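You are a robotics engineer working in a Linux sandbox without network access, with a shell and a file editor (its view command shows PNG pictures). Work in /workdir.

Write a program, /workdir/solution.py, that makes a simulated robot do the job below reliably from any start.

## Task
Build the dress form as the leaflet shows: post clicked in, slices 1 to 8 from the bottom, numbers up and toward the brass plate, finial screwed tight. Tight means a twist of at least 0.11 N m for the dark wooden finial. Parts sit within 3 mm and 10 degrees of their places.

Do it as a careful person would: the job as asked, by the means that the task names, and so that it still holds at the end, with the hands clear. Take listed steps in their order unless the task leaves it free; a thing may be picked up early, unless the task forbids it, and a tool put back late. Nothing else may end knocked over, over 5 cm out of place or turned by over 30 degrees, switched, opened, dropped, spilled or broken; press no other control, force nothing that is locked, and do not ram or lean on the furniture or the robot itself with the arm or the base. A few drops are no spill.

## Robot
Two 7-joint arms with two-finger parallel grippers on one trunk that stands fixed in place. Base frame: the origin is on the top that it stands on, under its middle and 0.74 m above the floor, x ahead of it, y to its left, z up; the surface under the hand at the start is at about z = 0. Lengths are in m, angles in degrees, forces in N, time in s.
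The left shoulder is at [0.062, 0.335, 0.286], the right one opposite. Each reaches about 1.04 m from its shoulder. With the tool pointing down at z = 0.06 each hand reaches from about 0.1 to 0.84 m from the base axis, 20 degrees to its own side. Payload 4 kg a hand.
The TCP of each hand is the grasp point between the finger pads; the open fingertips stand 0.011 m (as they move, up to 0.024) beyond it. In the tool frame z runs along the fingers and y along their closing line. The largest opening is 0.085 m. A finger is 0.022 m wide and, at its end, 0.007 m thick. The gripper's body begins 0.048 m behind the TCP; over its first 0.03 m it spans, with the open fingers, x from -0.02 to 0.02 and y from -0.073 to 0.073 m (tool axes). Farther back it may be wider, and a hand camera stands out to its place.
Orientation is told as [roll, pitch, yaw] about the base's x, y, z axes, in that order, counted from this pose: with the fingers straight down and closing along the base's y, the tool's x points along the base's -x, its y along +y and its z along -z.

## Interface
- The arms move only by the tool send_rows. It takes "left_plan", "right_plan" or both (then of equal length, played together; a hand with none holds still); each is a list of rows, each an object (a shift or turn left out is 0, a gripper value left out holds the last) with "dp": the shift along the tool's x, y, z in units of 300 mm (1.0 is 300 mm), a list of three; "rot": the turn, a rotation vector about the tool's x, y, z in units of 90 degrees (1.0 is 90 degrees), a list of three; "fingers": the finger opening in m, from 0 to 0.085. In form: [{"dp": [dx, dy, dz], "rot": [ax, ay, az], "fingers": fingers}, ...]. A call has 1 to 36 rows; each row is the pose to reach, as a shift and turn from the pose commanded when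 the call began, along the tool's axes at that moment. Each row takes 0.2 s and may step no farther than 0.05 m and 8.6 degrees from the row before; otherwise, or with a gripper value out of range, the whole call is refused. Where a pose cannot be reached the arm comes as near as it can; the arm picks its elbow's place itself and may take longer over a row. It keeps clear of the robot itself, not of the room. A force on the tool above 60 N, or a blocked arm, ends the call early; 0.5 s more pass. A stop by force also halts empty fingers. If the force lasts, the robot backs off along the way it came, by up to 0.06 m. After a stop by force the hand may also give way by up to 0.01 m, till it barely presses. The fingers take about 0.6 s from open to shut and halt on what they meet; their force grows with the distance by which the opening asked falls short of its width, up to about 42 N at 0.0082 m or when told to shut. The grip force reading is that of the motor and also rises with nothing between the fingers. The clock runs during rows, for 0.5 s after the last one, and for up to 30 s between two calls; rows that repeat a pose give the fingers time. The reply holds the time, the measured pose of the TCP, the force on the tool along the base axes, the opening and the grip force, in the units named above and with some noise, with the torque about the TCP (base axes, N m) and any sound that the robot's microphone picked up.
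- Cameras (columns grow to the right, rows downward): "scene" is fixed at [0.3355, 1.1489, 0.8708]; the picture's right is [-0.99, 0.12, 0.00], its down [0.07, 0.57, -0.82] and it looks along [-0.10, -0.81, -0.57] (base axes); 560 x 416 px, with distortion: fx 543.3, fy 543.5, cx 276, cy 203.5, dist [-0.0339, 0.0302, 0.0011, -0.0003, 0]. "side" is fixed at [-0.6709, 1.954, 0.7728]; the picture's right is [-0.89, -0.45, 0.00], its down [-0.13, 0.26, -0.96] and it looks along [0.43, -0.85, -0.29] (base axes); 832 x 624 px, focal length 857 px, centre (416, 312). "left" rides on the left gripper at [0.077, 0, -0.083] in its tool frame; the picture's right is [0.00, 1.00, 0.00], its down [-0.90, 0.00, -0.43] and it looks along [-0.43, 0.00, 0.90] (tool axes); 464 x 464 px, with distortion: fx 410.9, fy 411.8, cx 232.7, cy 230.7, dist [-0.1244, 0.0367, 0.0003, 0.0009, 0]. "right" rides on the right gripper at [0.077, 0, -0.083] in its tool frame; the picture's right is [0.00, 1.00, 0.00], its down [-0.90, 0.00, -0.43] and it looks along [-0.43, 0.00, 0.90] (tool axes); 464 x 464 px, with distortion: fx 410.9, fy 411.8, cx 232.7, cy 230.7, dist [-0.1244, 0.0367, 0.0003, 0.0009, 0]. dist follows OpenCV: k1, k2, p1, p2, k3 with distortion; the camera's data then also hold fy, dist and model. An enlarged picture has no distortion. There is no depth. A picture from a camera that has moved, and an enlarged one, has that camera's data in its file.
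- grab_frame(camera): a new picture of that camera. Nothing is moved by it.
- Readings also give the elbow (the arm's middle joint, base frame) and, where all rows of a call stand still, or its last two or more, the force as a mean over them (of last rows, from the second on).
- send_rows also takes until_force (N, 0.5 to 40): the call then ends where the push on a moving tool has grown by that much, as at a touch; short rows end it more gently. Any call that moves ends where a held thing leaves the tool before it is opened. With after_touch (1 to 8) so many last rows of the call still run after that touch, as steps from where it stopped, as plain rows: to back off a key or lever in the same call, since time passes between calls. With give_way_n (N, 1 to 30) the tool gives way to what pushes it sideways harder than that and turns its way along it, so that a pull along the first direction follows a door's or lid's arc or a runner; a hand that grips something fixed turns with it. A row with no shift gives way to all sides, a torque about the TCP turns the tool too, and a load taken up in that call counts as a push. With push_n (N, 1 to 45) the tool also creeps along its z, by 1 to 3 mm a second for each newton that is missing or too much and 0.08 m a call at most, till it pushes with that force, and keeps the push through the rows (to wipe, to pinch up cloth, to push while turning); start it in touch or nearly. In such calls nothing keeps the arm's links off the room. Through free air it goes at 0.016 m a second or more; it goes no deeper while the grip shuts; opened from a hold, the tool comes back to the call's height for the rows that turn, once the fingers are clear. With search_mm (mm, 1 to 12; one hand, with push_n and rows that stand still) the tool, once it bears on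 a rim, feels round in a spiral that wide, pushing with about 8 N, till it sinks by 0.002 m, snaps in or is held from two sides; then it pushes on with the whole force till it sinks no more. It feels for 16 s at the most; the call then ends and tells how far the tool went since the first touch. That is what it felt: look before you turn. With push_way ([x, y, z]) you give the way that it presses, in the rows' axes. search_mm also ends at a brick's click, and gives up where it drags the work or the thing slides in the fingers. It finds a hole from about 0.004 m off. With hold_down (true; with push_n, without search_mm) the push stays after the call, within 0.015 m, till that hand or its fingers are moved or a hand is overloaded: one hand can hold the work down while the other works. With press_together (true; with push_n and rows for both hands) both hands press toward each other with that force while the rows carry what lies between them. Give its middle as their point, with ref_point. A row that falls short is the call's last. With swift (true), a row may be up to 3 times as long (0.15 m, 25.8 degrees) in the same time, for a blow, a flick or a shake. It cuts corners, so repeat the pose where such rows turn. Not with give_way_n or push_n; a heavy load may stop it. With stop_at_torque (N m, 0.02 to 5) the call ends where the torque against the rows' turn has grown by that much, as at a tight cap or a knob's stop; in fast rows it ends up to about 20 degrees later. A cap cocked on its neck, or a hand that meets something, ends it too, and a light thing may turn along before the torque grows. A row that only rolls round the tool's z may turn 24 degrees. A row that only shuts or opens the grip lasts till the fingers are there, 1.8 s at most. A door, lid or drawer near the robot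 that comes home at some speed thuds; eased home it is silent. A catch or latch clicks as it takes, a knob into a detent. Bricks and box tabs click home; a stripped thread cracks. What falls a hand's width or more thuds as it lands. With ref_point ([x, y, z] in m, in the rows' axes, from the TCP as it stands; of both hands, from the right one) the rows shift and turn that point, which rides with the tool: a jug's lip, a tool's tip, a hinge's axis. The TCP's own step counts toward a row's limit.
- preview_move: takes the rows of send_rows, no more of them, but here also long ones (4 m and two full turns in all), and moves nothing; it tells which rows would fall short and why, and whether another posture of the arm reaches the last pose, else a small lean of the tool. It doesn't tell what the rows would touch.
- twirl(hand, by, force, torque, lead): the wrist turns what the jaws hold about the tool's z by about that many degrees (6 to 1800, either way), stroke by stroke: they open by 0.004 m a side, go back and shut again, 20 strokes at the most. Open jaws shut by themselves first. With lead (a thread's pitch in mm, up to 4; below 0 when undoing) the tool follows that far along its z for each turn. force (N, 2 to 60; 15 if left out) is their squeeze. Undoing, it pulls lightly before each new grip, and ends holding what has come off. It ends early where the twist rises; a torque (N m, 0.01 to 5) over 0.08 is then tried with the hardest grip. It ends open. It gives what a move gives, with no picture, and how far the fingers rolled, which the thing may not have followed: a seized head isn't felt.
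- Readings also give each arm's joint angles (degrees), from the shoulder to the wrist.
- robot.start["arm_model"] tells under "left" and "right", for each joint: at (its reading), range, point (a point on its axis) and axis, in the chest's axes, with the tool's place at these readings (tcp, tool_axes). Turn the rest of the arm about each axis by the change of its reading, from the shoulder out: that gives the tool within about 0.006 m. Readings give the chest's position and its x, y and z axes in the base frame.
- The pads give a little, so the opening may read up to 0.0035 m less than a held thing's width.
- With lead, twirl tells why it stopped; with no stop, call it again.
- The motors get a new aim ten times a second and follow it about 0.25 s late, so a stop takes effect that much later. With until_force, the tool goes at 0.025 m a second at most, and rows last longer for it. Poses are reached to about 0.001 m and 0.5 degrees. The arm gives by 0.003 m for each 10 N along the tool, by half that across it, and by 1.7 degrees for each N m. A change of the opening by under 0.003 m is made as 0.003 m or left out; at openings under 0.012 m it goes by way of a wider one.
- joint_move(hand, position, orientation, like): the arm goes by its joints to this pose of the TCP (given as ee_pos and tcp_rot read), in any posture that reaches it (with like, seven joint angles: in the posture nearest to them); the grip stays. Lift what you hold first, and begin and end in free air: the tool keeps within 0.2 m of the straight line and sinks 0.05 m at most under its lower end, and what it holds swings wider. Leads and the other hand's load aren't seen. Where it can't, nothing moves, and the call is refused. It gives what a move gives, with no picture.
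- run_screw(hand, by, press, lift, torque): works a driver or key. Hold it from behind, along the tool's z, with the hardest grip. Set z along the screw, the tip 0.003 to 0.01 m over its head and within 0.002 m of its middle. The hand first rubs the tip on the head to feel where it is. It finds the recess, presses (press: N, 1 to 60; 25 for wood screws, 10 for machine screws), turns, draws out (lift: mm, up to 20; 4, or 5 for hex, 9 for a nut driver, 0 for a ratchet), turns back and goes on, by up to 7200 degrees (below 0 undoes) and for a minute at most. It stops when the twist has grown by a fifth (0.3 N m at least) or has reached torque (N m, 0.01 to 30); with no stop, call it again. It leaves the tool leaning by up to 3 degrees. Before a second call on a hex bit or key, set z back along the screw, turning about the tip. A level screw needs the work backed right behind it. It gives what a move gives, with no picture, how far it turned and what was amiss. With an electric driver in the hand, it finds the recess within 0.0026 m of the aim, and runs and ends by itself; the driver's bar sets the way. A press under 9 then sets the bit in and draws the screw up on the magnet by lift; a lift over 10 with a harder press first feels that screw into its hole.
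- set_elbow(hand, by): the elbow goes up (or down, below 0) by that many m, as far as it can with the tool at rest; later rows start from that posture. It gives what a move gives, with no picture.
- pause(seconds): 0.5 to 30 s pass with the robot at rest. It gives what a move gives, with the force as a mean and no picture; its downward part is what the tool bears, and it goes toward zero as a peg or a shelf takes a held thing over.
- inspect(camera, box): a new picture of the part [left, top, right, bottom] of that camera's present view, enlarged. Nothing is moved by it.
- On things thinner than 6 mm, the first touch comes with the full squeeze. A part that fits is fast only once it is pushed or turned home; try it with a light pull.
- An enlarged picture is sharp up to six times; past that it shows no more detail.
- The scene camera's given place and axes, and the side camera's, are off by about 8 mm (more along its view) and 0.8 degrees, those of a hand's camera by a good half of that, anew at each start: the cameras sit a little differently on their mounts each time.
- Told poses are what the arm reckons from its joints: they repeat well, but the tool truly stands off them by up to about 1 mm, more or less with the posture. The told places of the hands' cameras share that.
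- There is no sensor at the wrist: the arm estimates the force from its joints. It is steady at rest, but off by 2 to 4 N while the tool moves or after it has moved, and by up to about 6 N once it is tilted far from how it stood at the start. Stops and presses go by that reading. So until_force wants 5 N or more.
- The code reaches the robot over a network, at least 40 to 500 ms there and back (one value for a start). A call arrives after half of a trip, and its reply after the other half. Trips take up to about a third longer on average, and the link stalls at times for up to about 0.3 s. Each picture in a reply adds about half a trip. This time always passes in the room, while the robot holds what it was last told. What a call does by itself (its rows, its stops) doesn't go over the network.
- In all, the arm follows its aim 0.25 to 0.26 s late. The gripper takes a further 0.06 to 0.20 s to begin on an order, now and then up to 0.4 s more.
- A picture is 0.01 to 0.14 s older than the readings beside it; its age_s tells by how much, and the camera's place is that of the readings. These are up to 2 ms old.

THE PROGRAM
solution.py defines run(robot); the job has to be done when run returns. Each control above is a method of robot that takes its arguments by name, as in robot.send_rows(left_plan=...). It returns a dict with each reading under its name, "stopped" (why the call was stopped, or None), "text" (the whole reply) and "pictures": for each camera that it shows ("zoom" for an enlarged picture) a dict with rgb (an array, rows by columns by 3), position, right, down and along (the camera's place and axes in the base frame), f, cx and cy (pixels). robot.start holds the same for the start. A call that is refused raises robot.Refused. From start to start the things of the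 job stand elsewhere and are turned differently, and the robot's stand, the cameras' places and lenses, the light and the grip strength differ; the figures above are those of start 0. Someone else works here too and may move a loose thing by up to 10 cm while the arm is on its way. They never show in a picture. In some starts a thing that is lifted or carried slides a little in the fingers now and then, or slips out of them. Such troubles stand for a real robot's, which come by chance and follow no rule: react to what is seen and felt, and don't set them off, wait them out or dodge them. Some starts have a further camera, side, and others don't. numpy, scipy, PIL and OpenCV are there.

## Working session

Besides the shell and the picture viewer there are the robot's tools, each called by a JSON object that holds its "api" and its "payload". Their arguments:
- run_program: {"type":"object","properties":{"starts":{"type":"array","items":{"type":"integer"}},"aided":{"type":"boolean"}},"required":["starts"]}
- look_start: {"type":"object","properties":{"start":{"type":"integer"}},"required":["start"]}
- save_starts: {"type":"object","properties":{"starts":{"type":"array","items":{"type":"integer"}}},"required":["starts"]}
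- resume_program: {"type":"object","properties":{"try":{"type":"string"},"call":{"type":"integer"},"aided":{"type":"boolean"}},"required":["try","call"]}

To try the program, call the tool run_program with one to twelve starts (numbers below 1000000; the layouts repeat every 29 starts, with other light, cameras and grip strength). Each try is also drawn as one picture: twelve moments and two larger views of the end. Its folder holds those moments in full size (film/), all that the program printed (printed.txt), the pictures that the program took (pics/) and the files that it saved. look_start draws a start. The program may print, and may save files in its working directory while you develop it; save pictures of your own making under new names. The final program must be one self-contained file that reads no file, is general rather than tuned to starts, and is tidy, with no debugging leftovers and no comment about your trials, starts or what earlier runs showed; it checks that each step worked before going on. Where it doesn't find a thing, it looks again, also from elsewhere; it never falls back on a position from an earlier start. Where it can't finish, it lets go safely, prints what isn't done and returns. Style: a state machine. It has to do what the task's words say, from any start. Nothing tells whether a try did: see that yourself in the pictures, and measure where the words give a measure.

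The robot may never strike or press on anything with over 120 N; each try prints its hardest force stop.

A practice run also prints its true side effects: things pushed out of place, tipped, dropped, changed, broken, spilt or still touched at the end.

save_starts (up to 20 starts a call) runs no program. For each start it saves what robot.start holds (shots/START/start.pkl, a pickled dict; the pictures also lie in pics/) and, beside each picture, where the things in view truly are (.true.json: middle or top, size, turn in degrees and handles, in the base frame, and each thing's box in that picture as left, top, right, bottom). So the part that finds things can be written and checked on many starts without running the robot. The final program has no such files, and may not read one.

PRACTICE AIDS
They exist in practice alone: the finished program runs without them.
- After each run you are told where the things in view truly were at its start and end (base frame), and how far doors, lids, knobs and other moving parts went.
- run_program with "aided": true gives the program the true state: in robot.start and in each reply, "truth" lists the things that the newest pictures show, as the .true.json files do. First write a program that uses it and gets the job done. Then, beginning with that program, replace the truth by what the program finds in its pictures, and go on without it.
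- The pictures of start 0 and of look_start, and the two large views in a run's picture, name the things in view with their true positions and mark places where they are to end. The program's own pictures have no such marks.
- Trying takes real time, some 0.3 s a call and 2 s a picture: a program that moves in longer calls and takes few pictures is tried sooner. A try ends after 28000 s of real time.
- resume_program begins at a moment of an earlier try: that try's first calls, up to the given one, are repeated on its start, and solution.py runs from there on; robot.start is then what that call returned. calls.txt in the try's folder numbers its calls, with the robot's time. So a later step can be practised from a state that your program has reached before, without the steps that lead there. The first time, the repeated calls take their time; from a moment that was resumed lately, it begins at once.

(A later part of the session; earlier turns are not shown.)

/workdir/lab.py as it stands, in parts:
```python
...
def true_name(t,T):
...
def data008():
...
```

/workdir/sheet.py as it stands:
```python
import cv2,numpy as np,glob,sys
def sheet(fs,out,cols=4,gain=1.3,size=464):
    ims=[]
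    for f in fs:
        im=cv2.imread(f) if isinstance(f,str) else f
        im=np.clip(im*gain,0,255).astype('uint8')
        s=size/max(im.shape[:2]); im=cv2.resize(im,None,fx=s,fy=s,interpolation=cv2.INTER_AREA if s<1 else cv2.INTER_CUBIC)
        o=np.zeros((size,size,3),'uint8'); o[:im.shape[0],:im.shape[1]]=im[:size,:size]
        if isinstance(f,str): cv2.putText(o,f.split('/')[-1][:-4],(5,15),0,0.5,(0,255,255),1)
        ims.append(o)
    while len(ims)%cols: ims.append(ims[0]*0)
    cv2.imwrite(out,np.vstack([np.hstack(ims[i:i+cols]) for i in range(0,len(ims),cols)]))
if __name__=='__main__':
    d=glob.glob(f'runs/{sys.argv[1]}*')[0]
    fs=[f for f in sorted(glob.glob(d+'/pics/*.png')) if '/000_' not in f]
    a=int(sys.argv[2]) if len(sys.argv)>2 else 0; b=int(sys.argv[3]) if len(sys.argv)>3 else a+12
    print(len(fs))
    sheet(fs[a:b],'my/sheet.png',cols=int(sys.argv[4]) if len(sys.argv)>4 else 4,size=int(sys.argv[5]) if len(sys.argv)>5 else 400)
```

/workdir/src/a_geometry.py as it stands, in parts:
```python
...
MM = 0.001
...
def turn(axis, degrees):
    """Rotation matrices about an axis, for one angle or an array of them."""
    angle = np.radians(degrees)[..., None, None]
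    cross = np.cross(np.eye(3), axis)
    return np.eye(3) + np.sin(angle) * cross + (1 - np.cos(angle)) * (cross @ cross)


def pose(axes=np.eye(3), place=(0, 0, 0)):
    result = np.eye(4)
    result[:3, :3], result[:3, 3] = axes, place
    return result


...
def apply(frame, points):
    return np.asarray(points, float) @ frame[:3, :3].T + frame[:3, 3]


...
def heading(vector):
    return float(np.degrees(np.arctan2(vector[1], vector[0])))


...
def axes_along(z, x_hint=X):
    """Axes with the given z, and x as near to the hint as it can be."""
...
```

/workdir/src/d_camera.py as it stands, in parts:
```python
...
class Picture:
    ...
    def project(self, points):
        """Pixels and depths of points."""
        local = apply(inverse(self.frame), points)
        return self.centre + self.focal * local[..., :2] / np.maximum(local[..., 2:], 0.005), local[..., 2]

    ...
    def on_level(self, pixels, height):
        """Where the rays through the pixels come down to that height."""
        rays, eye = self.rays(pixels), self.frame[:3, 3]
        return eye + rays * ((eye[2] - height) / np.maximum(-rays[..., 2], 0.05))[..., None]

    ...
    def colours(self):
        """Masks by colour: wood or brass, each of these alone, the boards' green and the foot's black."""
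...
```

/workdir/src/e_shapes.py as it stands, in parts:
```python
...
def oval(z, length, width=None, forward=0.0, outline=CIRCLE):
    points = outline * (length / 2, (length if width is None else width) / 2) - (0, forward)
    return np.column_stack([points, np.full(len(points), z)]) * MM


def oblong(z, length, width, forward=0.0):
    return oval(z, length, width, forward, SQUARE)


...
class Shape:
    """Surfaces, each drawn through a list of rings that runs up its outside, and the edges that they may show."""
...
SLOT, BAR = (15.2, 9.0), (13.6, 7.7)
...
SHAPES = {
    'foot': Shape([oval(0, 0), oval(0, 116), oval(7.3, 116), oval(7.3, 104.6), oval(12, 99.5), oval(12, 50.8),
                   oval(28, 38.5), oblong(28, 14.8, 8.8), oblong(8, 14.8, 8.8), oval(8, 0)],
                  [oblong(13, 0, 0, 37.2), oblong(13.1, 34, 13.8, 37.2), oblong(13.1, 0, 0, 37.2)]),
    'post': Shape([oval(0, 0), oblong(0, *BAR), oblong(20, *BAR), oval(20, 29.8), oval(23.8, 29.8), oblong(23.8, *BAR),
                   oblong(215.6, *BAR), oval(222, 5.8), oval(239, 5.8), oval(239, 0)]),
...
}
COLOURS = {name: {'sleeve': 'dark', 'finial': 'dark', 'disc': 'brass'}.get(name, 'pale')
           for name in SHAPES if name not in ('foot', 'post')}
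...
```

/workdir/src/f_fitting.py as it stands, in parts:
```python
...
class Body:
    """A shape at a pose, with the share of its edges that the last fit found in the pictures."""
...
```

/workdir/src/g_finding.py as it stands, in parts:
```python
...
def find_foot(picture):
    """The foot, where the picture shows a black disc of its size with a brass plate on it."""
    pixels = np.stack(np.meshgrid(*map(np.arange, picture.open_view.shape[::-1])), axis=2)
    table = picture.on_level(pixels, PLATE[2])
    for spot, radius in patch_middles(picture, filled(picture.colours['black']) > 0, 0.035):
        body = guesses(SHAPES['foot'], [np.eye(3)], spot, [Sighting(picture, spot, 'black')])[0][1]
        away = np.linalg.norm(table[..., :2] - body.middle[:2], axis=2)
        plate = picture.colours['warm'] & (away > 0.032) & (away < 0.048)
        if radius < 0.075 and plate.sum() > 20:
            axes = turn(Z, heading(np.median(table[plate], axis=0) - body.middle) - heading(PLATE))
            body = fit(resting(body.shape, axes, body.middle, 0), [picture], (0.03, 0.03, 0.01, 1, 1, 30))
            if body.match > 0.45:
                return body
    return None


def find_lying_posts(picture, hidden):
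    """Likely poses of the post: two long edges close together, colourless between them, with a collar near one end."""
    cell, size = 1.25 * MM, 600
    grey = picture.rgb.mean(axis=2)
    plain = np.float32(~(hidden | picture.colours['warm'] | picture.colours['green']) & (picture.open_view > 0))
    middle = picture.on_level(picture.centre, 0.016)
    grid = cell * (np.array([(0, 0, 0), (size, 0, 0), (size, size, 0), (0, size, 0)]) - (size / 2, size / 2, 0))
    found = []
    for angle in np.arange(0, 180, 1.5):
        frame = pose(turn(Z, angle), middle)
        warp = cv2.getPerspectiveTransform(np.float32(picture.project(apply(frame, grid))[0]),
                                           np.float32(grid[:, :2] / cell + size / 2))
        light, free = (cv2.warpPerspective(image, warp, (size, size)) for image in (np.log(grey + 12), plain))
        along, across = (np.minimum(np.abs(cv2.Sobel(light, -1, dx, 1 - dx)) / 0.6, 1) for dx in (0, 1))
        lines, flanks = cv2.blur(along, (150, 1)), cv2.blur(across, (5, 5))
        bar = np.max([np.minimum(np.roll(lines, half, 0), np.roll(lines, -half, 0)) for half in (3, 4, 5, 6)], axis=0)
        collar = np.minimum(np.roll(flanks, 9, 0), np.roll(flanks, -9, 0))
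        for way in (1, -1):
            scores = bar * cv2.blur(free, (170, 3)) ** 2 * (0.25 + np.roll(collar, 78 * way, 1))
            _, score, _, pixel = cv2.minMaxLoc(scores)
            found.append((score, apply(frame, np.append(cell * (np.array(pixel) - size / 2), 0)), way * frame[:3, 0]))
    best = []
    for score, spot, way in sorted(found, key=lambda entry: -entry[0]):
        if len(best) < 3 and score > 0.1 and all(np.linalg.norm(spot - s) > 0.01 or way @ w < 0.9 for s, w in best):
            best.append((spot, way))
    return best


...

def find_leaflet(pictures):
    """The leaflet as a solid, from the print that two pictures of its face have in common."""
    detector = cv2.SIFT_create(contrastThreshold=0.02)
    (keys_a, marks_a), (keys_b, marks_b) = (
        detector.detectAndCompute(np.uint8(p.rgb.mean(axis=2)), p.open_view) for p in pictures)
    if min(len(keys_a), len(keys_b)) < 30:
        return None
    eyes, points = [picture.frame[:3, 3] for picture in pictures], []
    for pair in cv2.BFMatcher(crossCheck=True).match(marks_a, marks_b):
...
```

```bash
cd /workdir && python3 - <<'EOF'
s=open('src/g_finding.py').read()
a=s.index("def find_lying_posts"); b=s.index("def find_leaflet")
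s=s[:a]+'''def post_lines(picture, searched):
    """Likely places and directions of a lying post in the searched part of a picture: two long edges close together,
    colourless between them, and a collar near one end."""
    cell, size = 1.25 * MM, 600
    light = np.log(picture.rgb.mean(axis=2) + 12)
    plain = np.float32(searched & ~picture.colours['warm'] & ~picture.colours['green'])
    middle = picture.on_level(picture.centre, 0.014)
    corners = size * np.array([(0, 0), (1, 0), (1, 1), (0, 1)], np.float32)
    found = []
    for angle in np.arange(0, 180, 1.5):
        frame = pose(turn(Z, angle), middle)
        spots = apply(frame, cell * np.pad(corners - size / 2, ((0, 0), (0, 1))))
        warp = cv2.getPerspectiveTransform(np.float32(picture.project(spots)[0]), corners)
        level, free = (cv2.warpPerspective(image, warp, (size, size)) for image in (light, plain))
        along = np.abs(cv2.blur(cv2.Sobel(level, -1, 0, 1), (9, 1)))
        across = np.abs(cv2.blur(cv2.Sobel(level, -1, 1, 0), (1, 3)))
        lines, flanks = cv2.blur(along / (along + 0.2), (150, 1)), cv2.blur(across / (across + 0.2), (5, 3))
        bar = np.max([np.minimum(np.roll(lines, half, 0), np.roll(lines, -half, 0)) for half in (3, 4, 5, 6)], axis=0)
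        bar *= cv2.blur(free, (170, 3)) ** 2
        collar = np.minimum(np.roll(flanks, 9, 0), np.roll(flanks, -9, 0))
        for way in (1, -1):
            _, score, _, pixel = cv2.minMaxLoc(bar * (0.05 + np.roll(collar, 78 * way, 1)))
            found.append((score, apply(frame, np.append(cell * (np.array(pixel) - size / 2), 0)), way * frame[:3, 0]))
    best = []
    for score, spot, way in sorted(found, key=lambda entry: -entry[0]):
        if len(best) < 4 and score > 0.03 and all(np.linalg.norm(spot - s) > 0.008 or way @ w < 0.99 for s, w in best):
            best.append((spot, way))
    return best


def post_likeness(body, pictures, covers=()):
    """How sure it is that the fitted body is the post; any two long lines match its bar, so its ends count apart."""
    ends = [fit(Body(shape, body.pose), pictures, FIXED, (0.6,), [body, *covers]).match for shape in (COLLAR, POST_TIP)]
    return float(np.prod([body.match, *ends]) ** 0.5)


def fit_lying_post(spot, way, pictures, covers):
    shape, rated = SHAPES['post'], []
    for roll in (0, 45, 90, 135):
        axes = axes_along(way - 0.04 * Z, Z) @ turn(Z, roll)
        body = fit(Body(shape, pose(axes, spot - axes @ shape.middle)), pictures, (0.03, 0.03, 0.002, 30, 30, 30),
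                   covers=covers)
        rated.append((post_likeness(body, pictures, covers), body))
    return max(rated, key=lambda entry: entry[0])


'''+s[b:]
s=s.replace("if body.match > 0.45:","if body.match > 0.6:")
open('src/g_finding.py','w').write(s)
s=open('src/e_shapes.py').read()
s=s.replace("COLOURS = {","""COLLAR = Shape([oval(20, 20), oval(20, 29.8), oval(23.8, 29.8), oval(23.8, 20)])
POST_TIP = Shape([oblong(215.6, *BAR), oval(222, 5.8), oval(239, 5.8), oval(239, 0)])
COLOURS = {""")
open('src/e_shapes.py','w').write(s)
EOF
cat > t8.py <<'EOF'
from lab import *
import time
D=data008()
for st,(start,P) in D.items():
    T={true_name(t,start['truth']):t for t in start['truth']}
    S=[p for p in P if p.name=='survey']; print('start',st)
    for p in S[:2]:
        w=p.on_level(np.stack(np.meshgrid(np.arange(464),np.arange(464)),2),0.014)
        t0=time.time(); c=post_lines(p,(p.open_view>0)&(abs(w[...,1]-T['foot']['centre'][1])<.62)&~((w[...,0]>T['leaflet']['centre'][0]-.1)&(abs(w[...,1]-T['leaflet']['centre'][1])<.21))); t1=time.time()
        for spot,way in c:
            l,b=fit_lying_post(spot,way,[p]+[q for q in P if q.name=='post'],[]); print('  post',(spot-T['post']['centre']).round(3),round(heading(way)),round(b.match,2),round(l,2),(b.middle-T['post']['centre']).round(4))
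        print()
EOF
python3 t8.py
```

```text
start 1
  post [ 0.113  0.013 -0.004] -3 0.36 0.28 [ 0.1128  0.0127 -0.0058]
  post [ 0.013  0.014 -0.004] 62 0.6 0.14 [ 0.0117  0.013  -0.0029]
  post [ 0.125  0.012 -0.004] -177 0.29 0.08 [ 0.122   0.0118 -0.0052]
  post [-0.331 -0.014 -0.004] 51 0.27 0.0 [-0.3314 -0.0226 -0.004 ]

  post [ 0.002 -0.001 -0.004] 60 0.91 0.66 [ 0.0009 -0.0015 -0.0034]
  post [-0.047 -0.09  -0.004] 63 0.66 0.48 [-0.047  -0.0865 -0.0038]
  post [-0.076 -0.114 -0.004] -180 0.48 0.25 [-0.0768 -0.1144 -0.0041]
  post [-0.338  0.157 -0.004] 142 0.32 0.0 [-0.3391  0.1581 -0.0039]

start 3
  post [-0.091  0.129 -0.003] 2 0.53 0.18 [-0.0904  0.1297 -0.0006]
  post [-0.066  0.129 -0.003] -2 0.41 0.13 [-0.0674  0.1299 -0.004 ]
  post [-0.36   0.115 -0.003] 70 0.27 0.0 [-0.3736  0.1115 -0.003 ]
  post [-0.074  0.127 -0.003] -180 0.52 0.17 [-0.0718  0.1264 -0.0054]

  post [-0.    -0.006 -0.003] 54 0.76 0.49 [ 0.0019 -0.0028 -0.0008]
  post [-0.067  0.123 -0.003] 0 0.33 0.01 [-0.0554  0.1249 -0.004 ]
  post [ 0.012  0.017 -0.003] -122 0.37 0.22 [ 0.013   0.0183 -0.0034]
  post [-0.297 -0.046 -0.003] -117 0.22 0.07 [-0.298  -0.0461 -0.003 ]

start 8
  post [-0.397 -0.242  0.004] -150 0.36 0.0 [-0.4024 -0.2448  0.004 ]
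  post [-0.391 -0.244  0.004] -141 0.29 0.0 [-0.3879 -0.244   0.0039]
  post [-0.4   -0.234  0.004] -156 0.32 0.0 [-0.4038 -0.2384  0.0041]
  post [-0.001 -0.002  0.004] 102 0.81 0.54 [ 0.0006 -0.0005 -0.0004]

  post [ 0.159 -0.107  0.004] -158 0.47 0.0 [ 0.1573 -0.1102  0.0042]
  post [ 0.176 -0.105  0.004] -162 0.46 0.0 [ 0.1727 -0.105   0.0041]
  post [-0.358 -0.098  0.004] 130 0.33 0.19 [-0.3583 -0.096   0.0041]
  post [-0.168 -0.013  0.004] 2 0.45 0.18 [-0.1675 -0.0124  0.0053]

start 9
  post [-0.028  0.102 -0.001] 105 0.53 0.04 [-0.0278  0.1008 -0.0016]
  post [-0.101  0.015 -0.001] 177 0.32 0.16 [-0.1017  0.0127 -0.0018]
  post [-0.101  0.018 -0.001] -171 0.26 0.25 [-0.1014  0.0161 -0.0007]
  post [-0.02   0.103 -0.001] 99 0.31 0.03 [-0.0233  0.1017 -0.0011]

  post [ 0.003 -0.002 -0.001] 105 0.79 0.5 [ 0.0022 -0.0004 -0.0017]
  post [ 0.046 -0.21  -0.001] 93 0.3 0.12 [ 0.0489 -0.205  -0.0004]
  post [ 0.027 -0.09  -0.001] -75 0.62 0.29 [ 0.027  -0.0895 -0.0007]
  post [ 0.025 -0.057 -0.001] 111 0.36 0.25 [ 0.0245 -0.0577 -0.0013]

start 16
  post [-0.358  0.073 -0.001] 60 0.38 0.0 [-0.3563  0.0766 -0.0011]
  post [-0.353  0.083 -0.001] 57 0.39 0.05 [-0.3584  0.0833 -0.001 ]
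  post [-0.334  0.09  -0.001] 36 0.09 0.01 [-0.3355  0.0884 -0.001 ]
  post [-0.201  0.16  -0.001] -7 0.15 0.11 [-0.1975  0.159  -0.0017]

  post [ 0.    -0.003 -0.001] 78 0.85 0.56 [ 0.0013 -0.002  -0.0013]
  post [-0.006 -0.027 -0.001] 82 0.41 0.15 [-0.0059 -0.0236 -0.0013]
  post [ 0.027 -0.176 -0.001] 90 0.49 0.09 [ 0.0305 -0.1786 -0.0015]
  post [-0.373  0.33  -0.001] -66 0.27 0.0 [-0.38    0.3326 -0.001 ]

start 17
  post [-0.276  0.186  0.004] -90 0.63 0.35 [-0.2781  0.1862  0.0039]
  post [-0.015  0.173  0.004] 90 0.47 0.11 [-0.0117  0.1721  0.0049]
  post [-0.133  0.286  0.004] 0 0.47 0.21 [-0.133   0.286   0.0042]
  post [0.077 0.147 0.004] 176 0.34 0.03 [0.0824 0.1468 0.0038]

  post [0.002 0.027 0.004] -99 0.68 0.28 [0.0028 0.0253 0.0025]
  post [-0.012 -0.069  0.004] 81 0.48 0.15 [-0.0103 -0.0683  0.0024]
  post [0.01  0.025 0.004] -87 0.35 0.22 [0.0112 0.023  0.0039]
  post [-0.265 -0.054  0.004] 26 0.27 0.13 [-0.2645 -0.0542  0.0029]
```

```bash
cd /workdir && cat > t9.py <<'EOF'
from lab import *
D=data008(); ims=[]
for st in (1,17):
    start,P=D[st]
    for p in ([p for p in P if p.name=='survey'][1],[p for p in P if p.name=='post'][0]):
        q=Picture(dict(rgb=p.raw,f=p.focal,cx=p.centre[0],cy=p.centre[1],position=p.told[:3,3],right=p.told[:3,0],down=p.told[:3,1],along=p.told[:3,2]),p.camera,0.002 if p.name=='survey' else .085)
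        im=np.clip(p.raw[...,::-1]*1.5,0,255).astype('uint8'); cv2.drawContours(im,cv2.findContours(q.open_view,cv2.RETR_LIST,1)[0],-1,(0,0,255),1); ims.append(im)
sheet(ims,'my/sheet.png',4,1,464)
EOF
python3 t9.py
```

```text
(no output)
```

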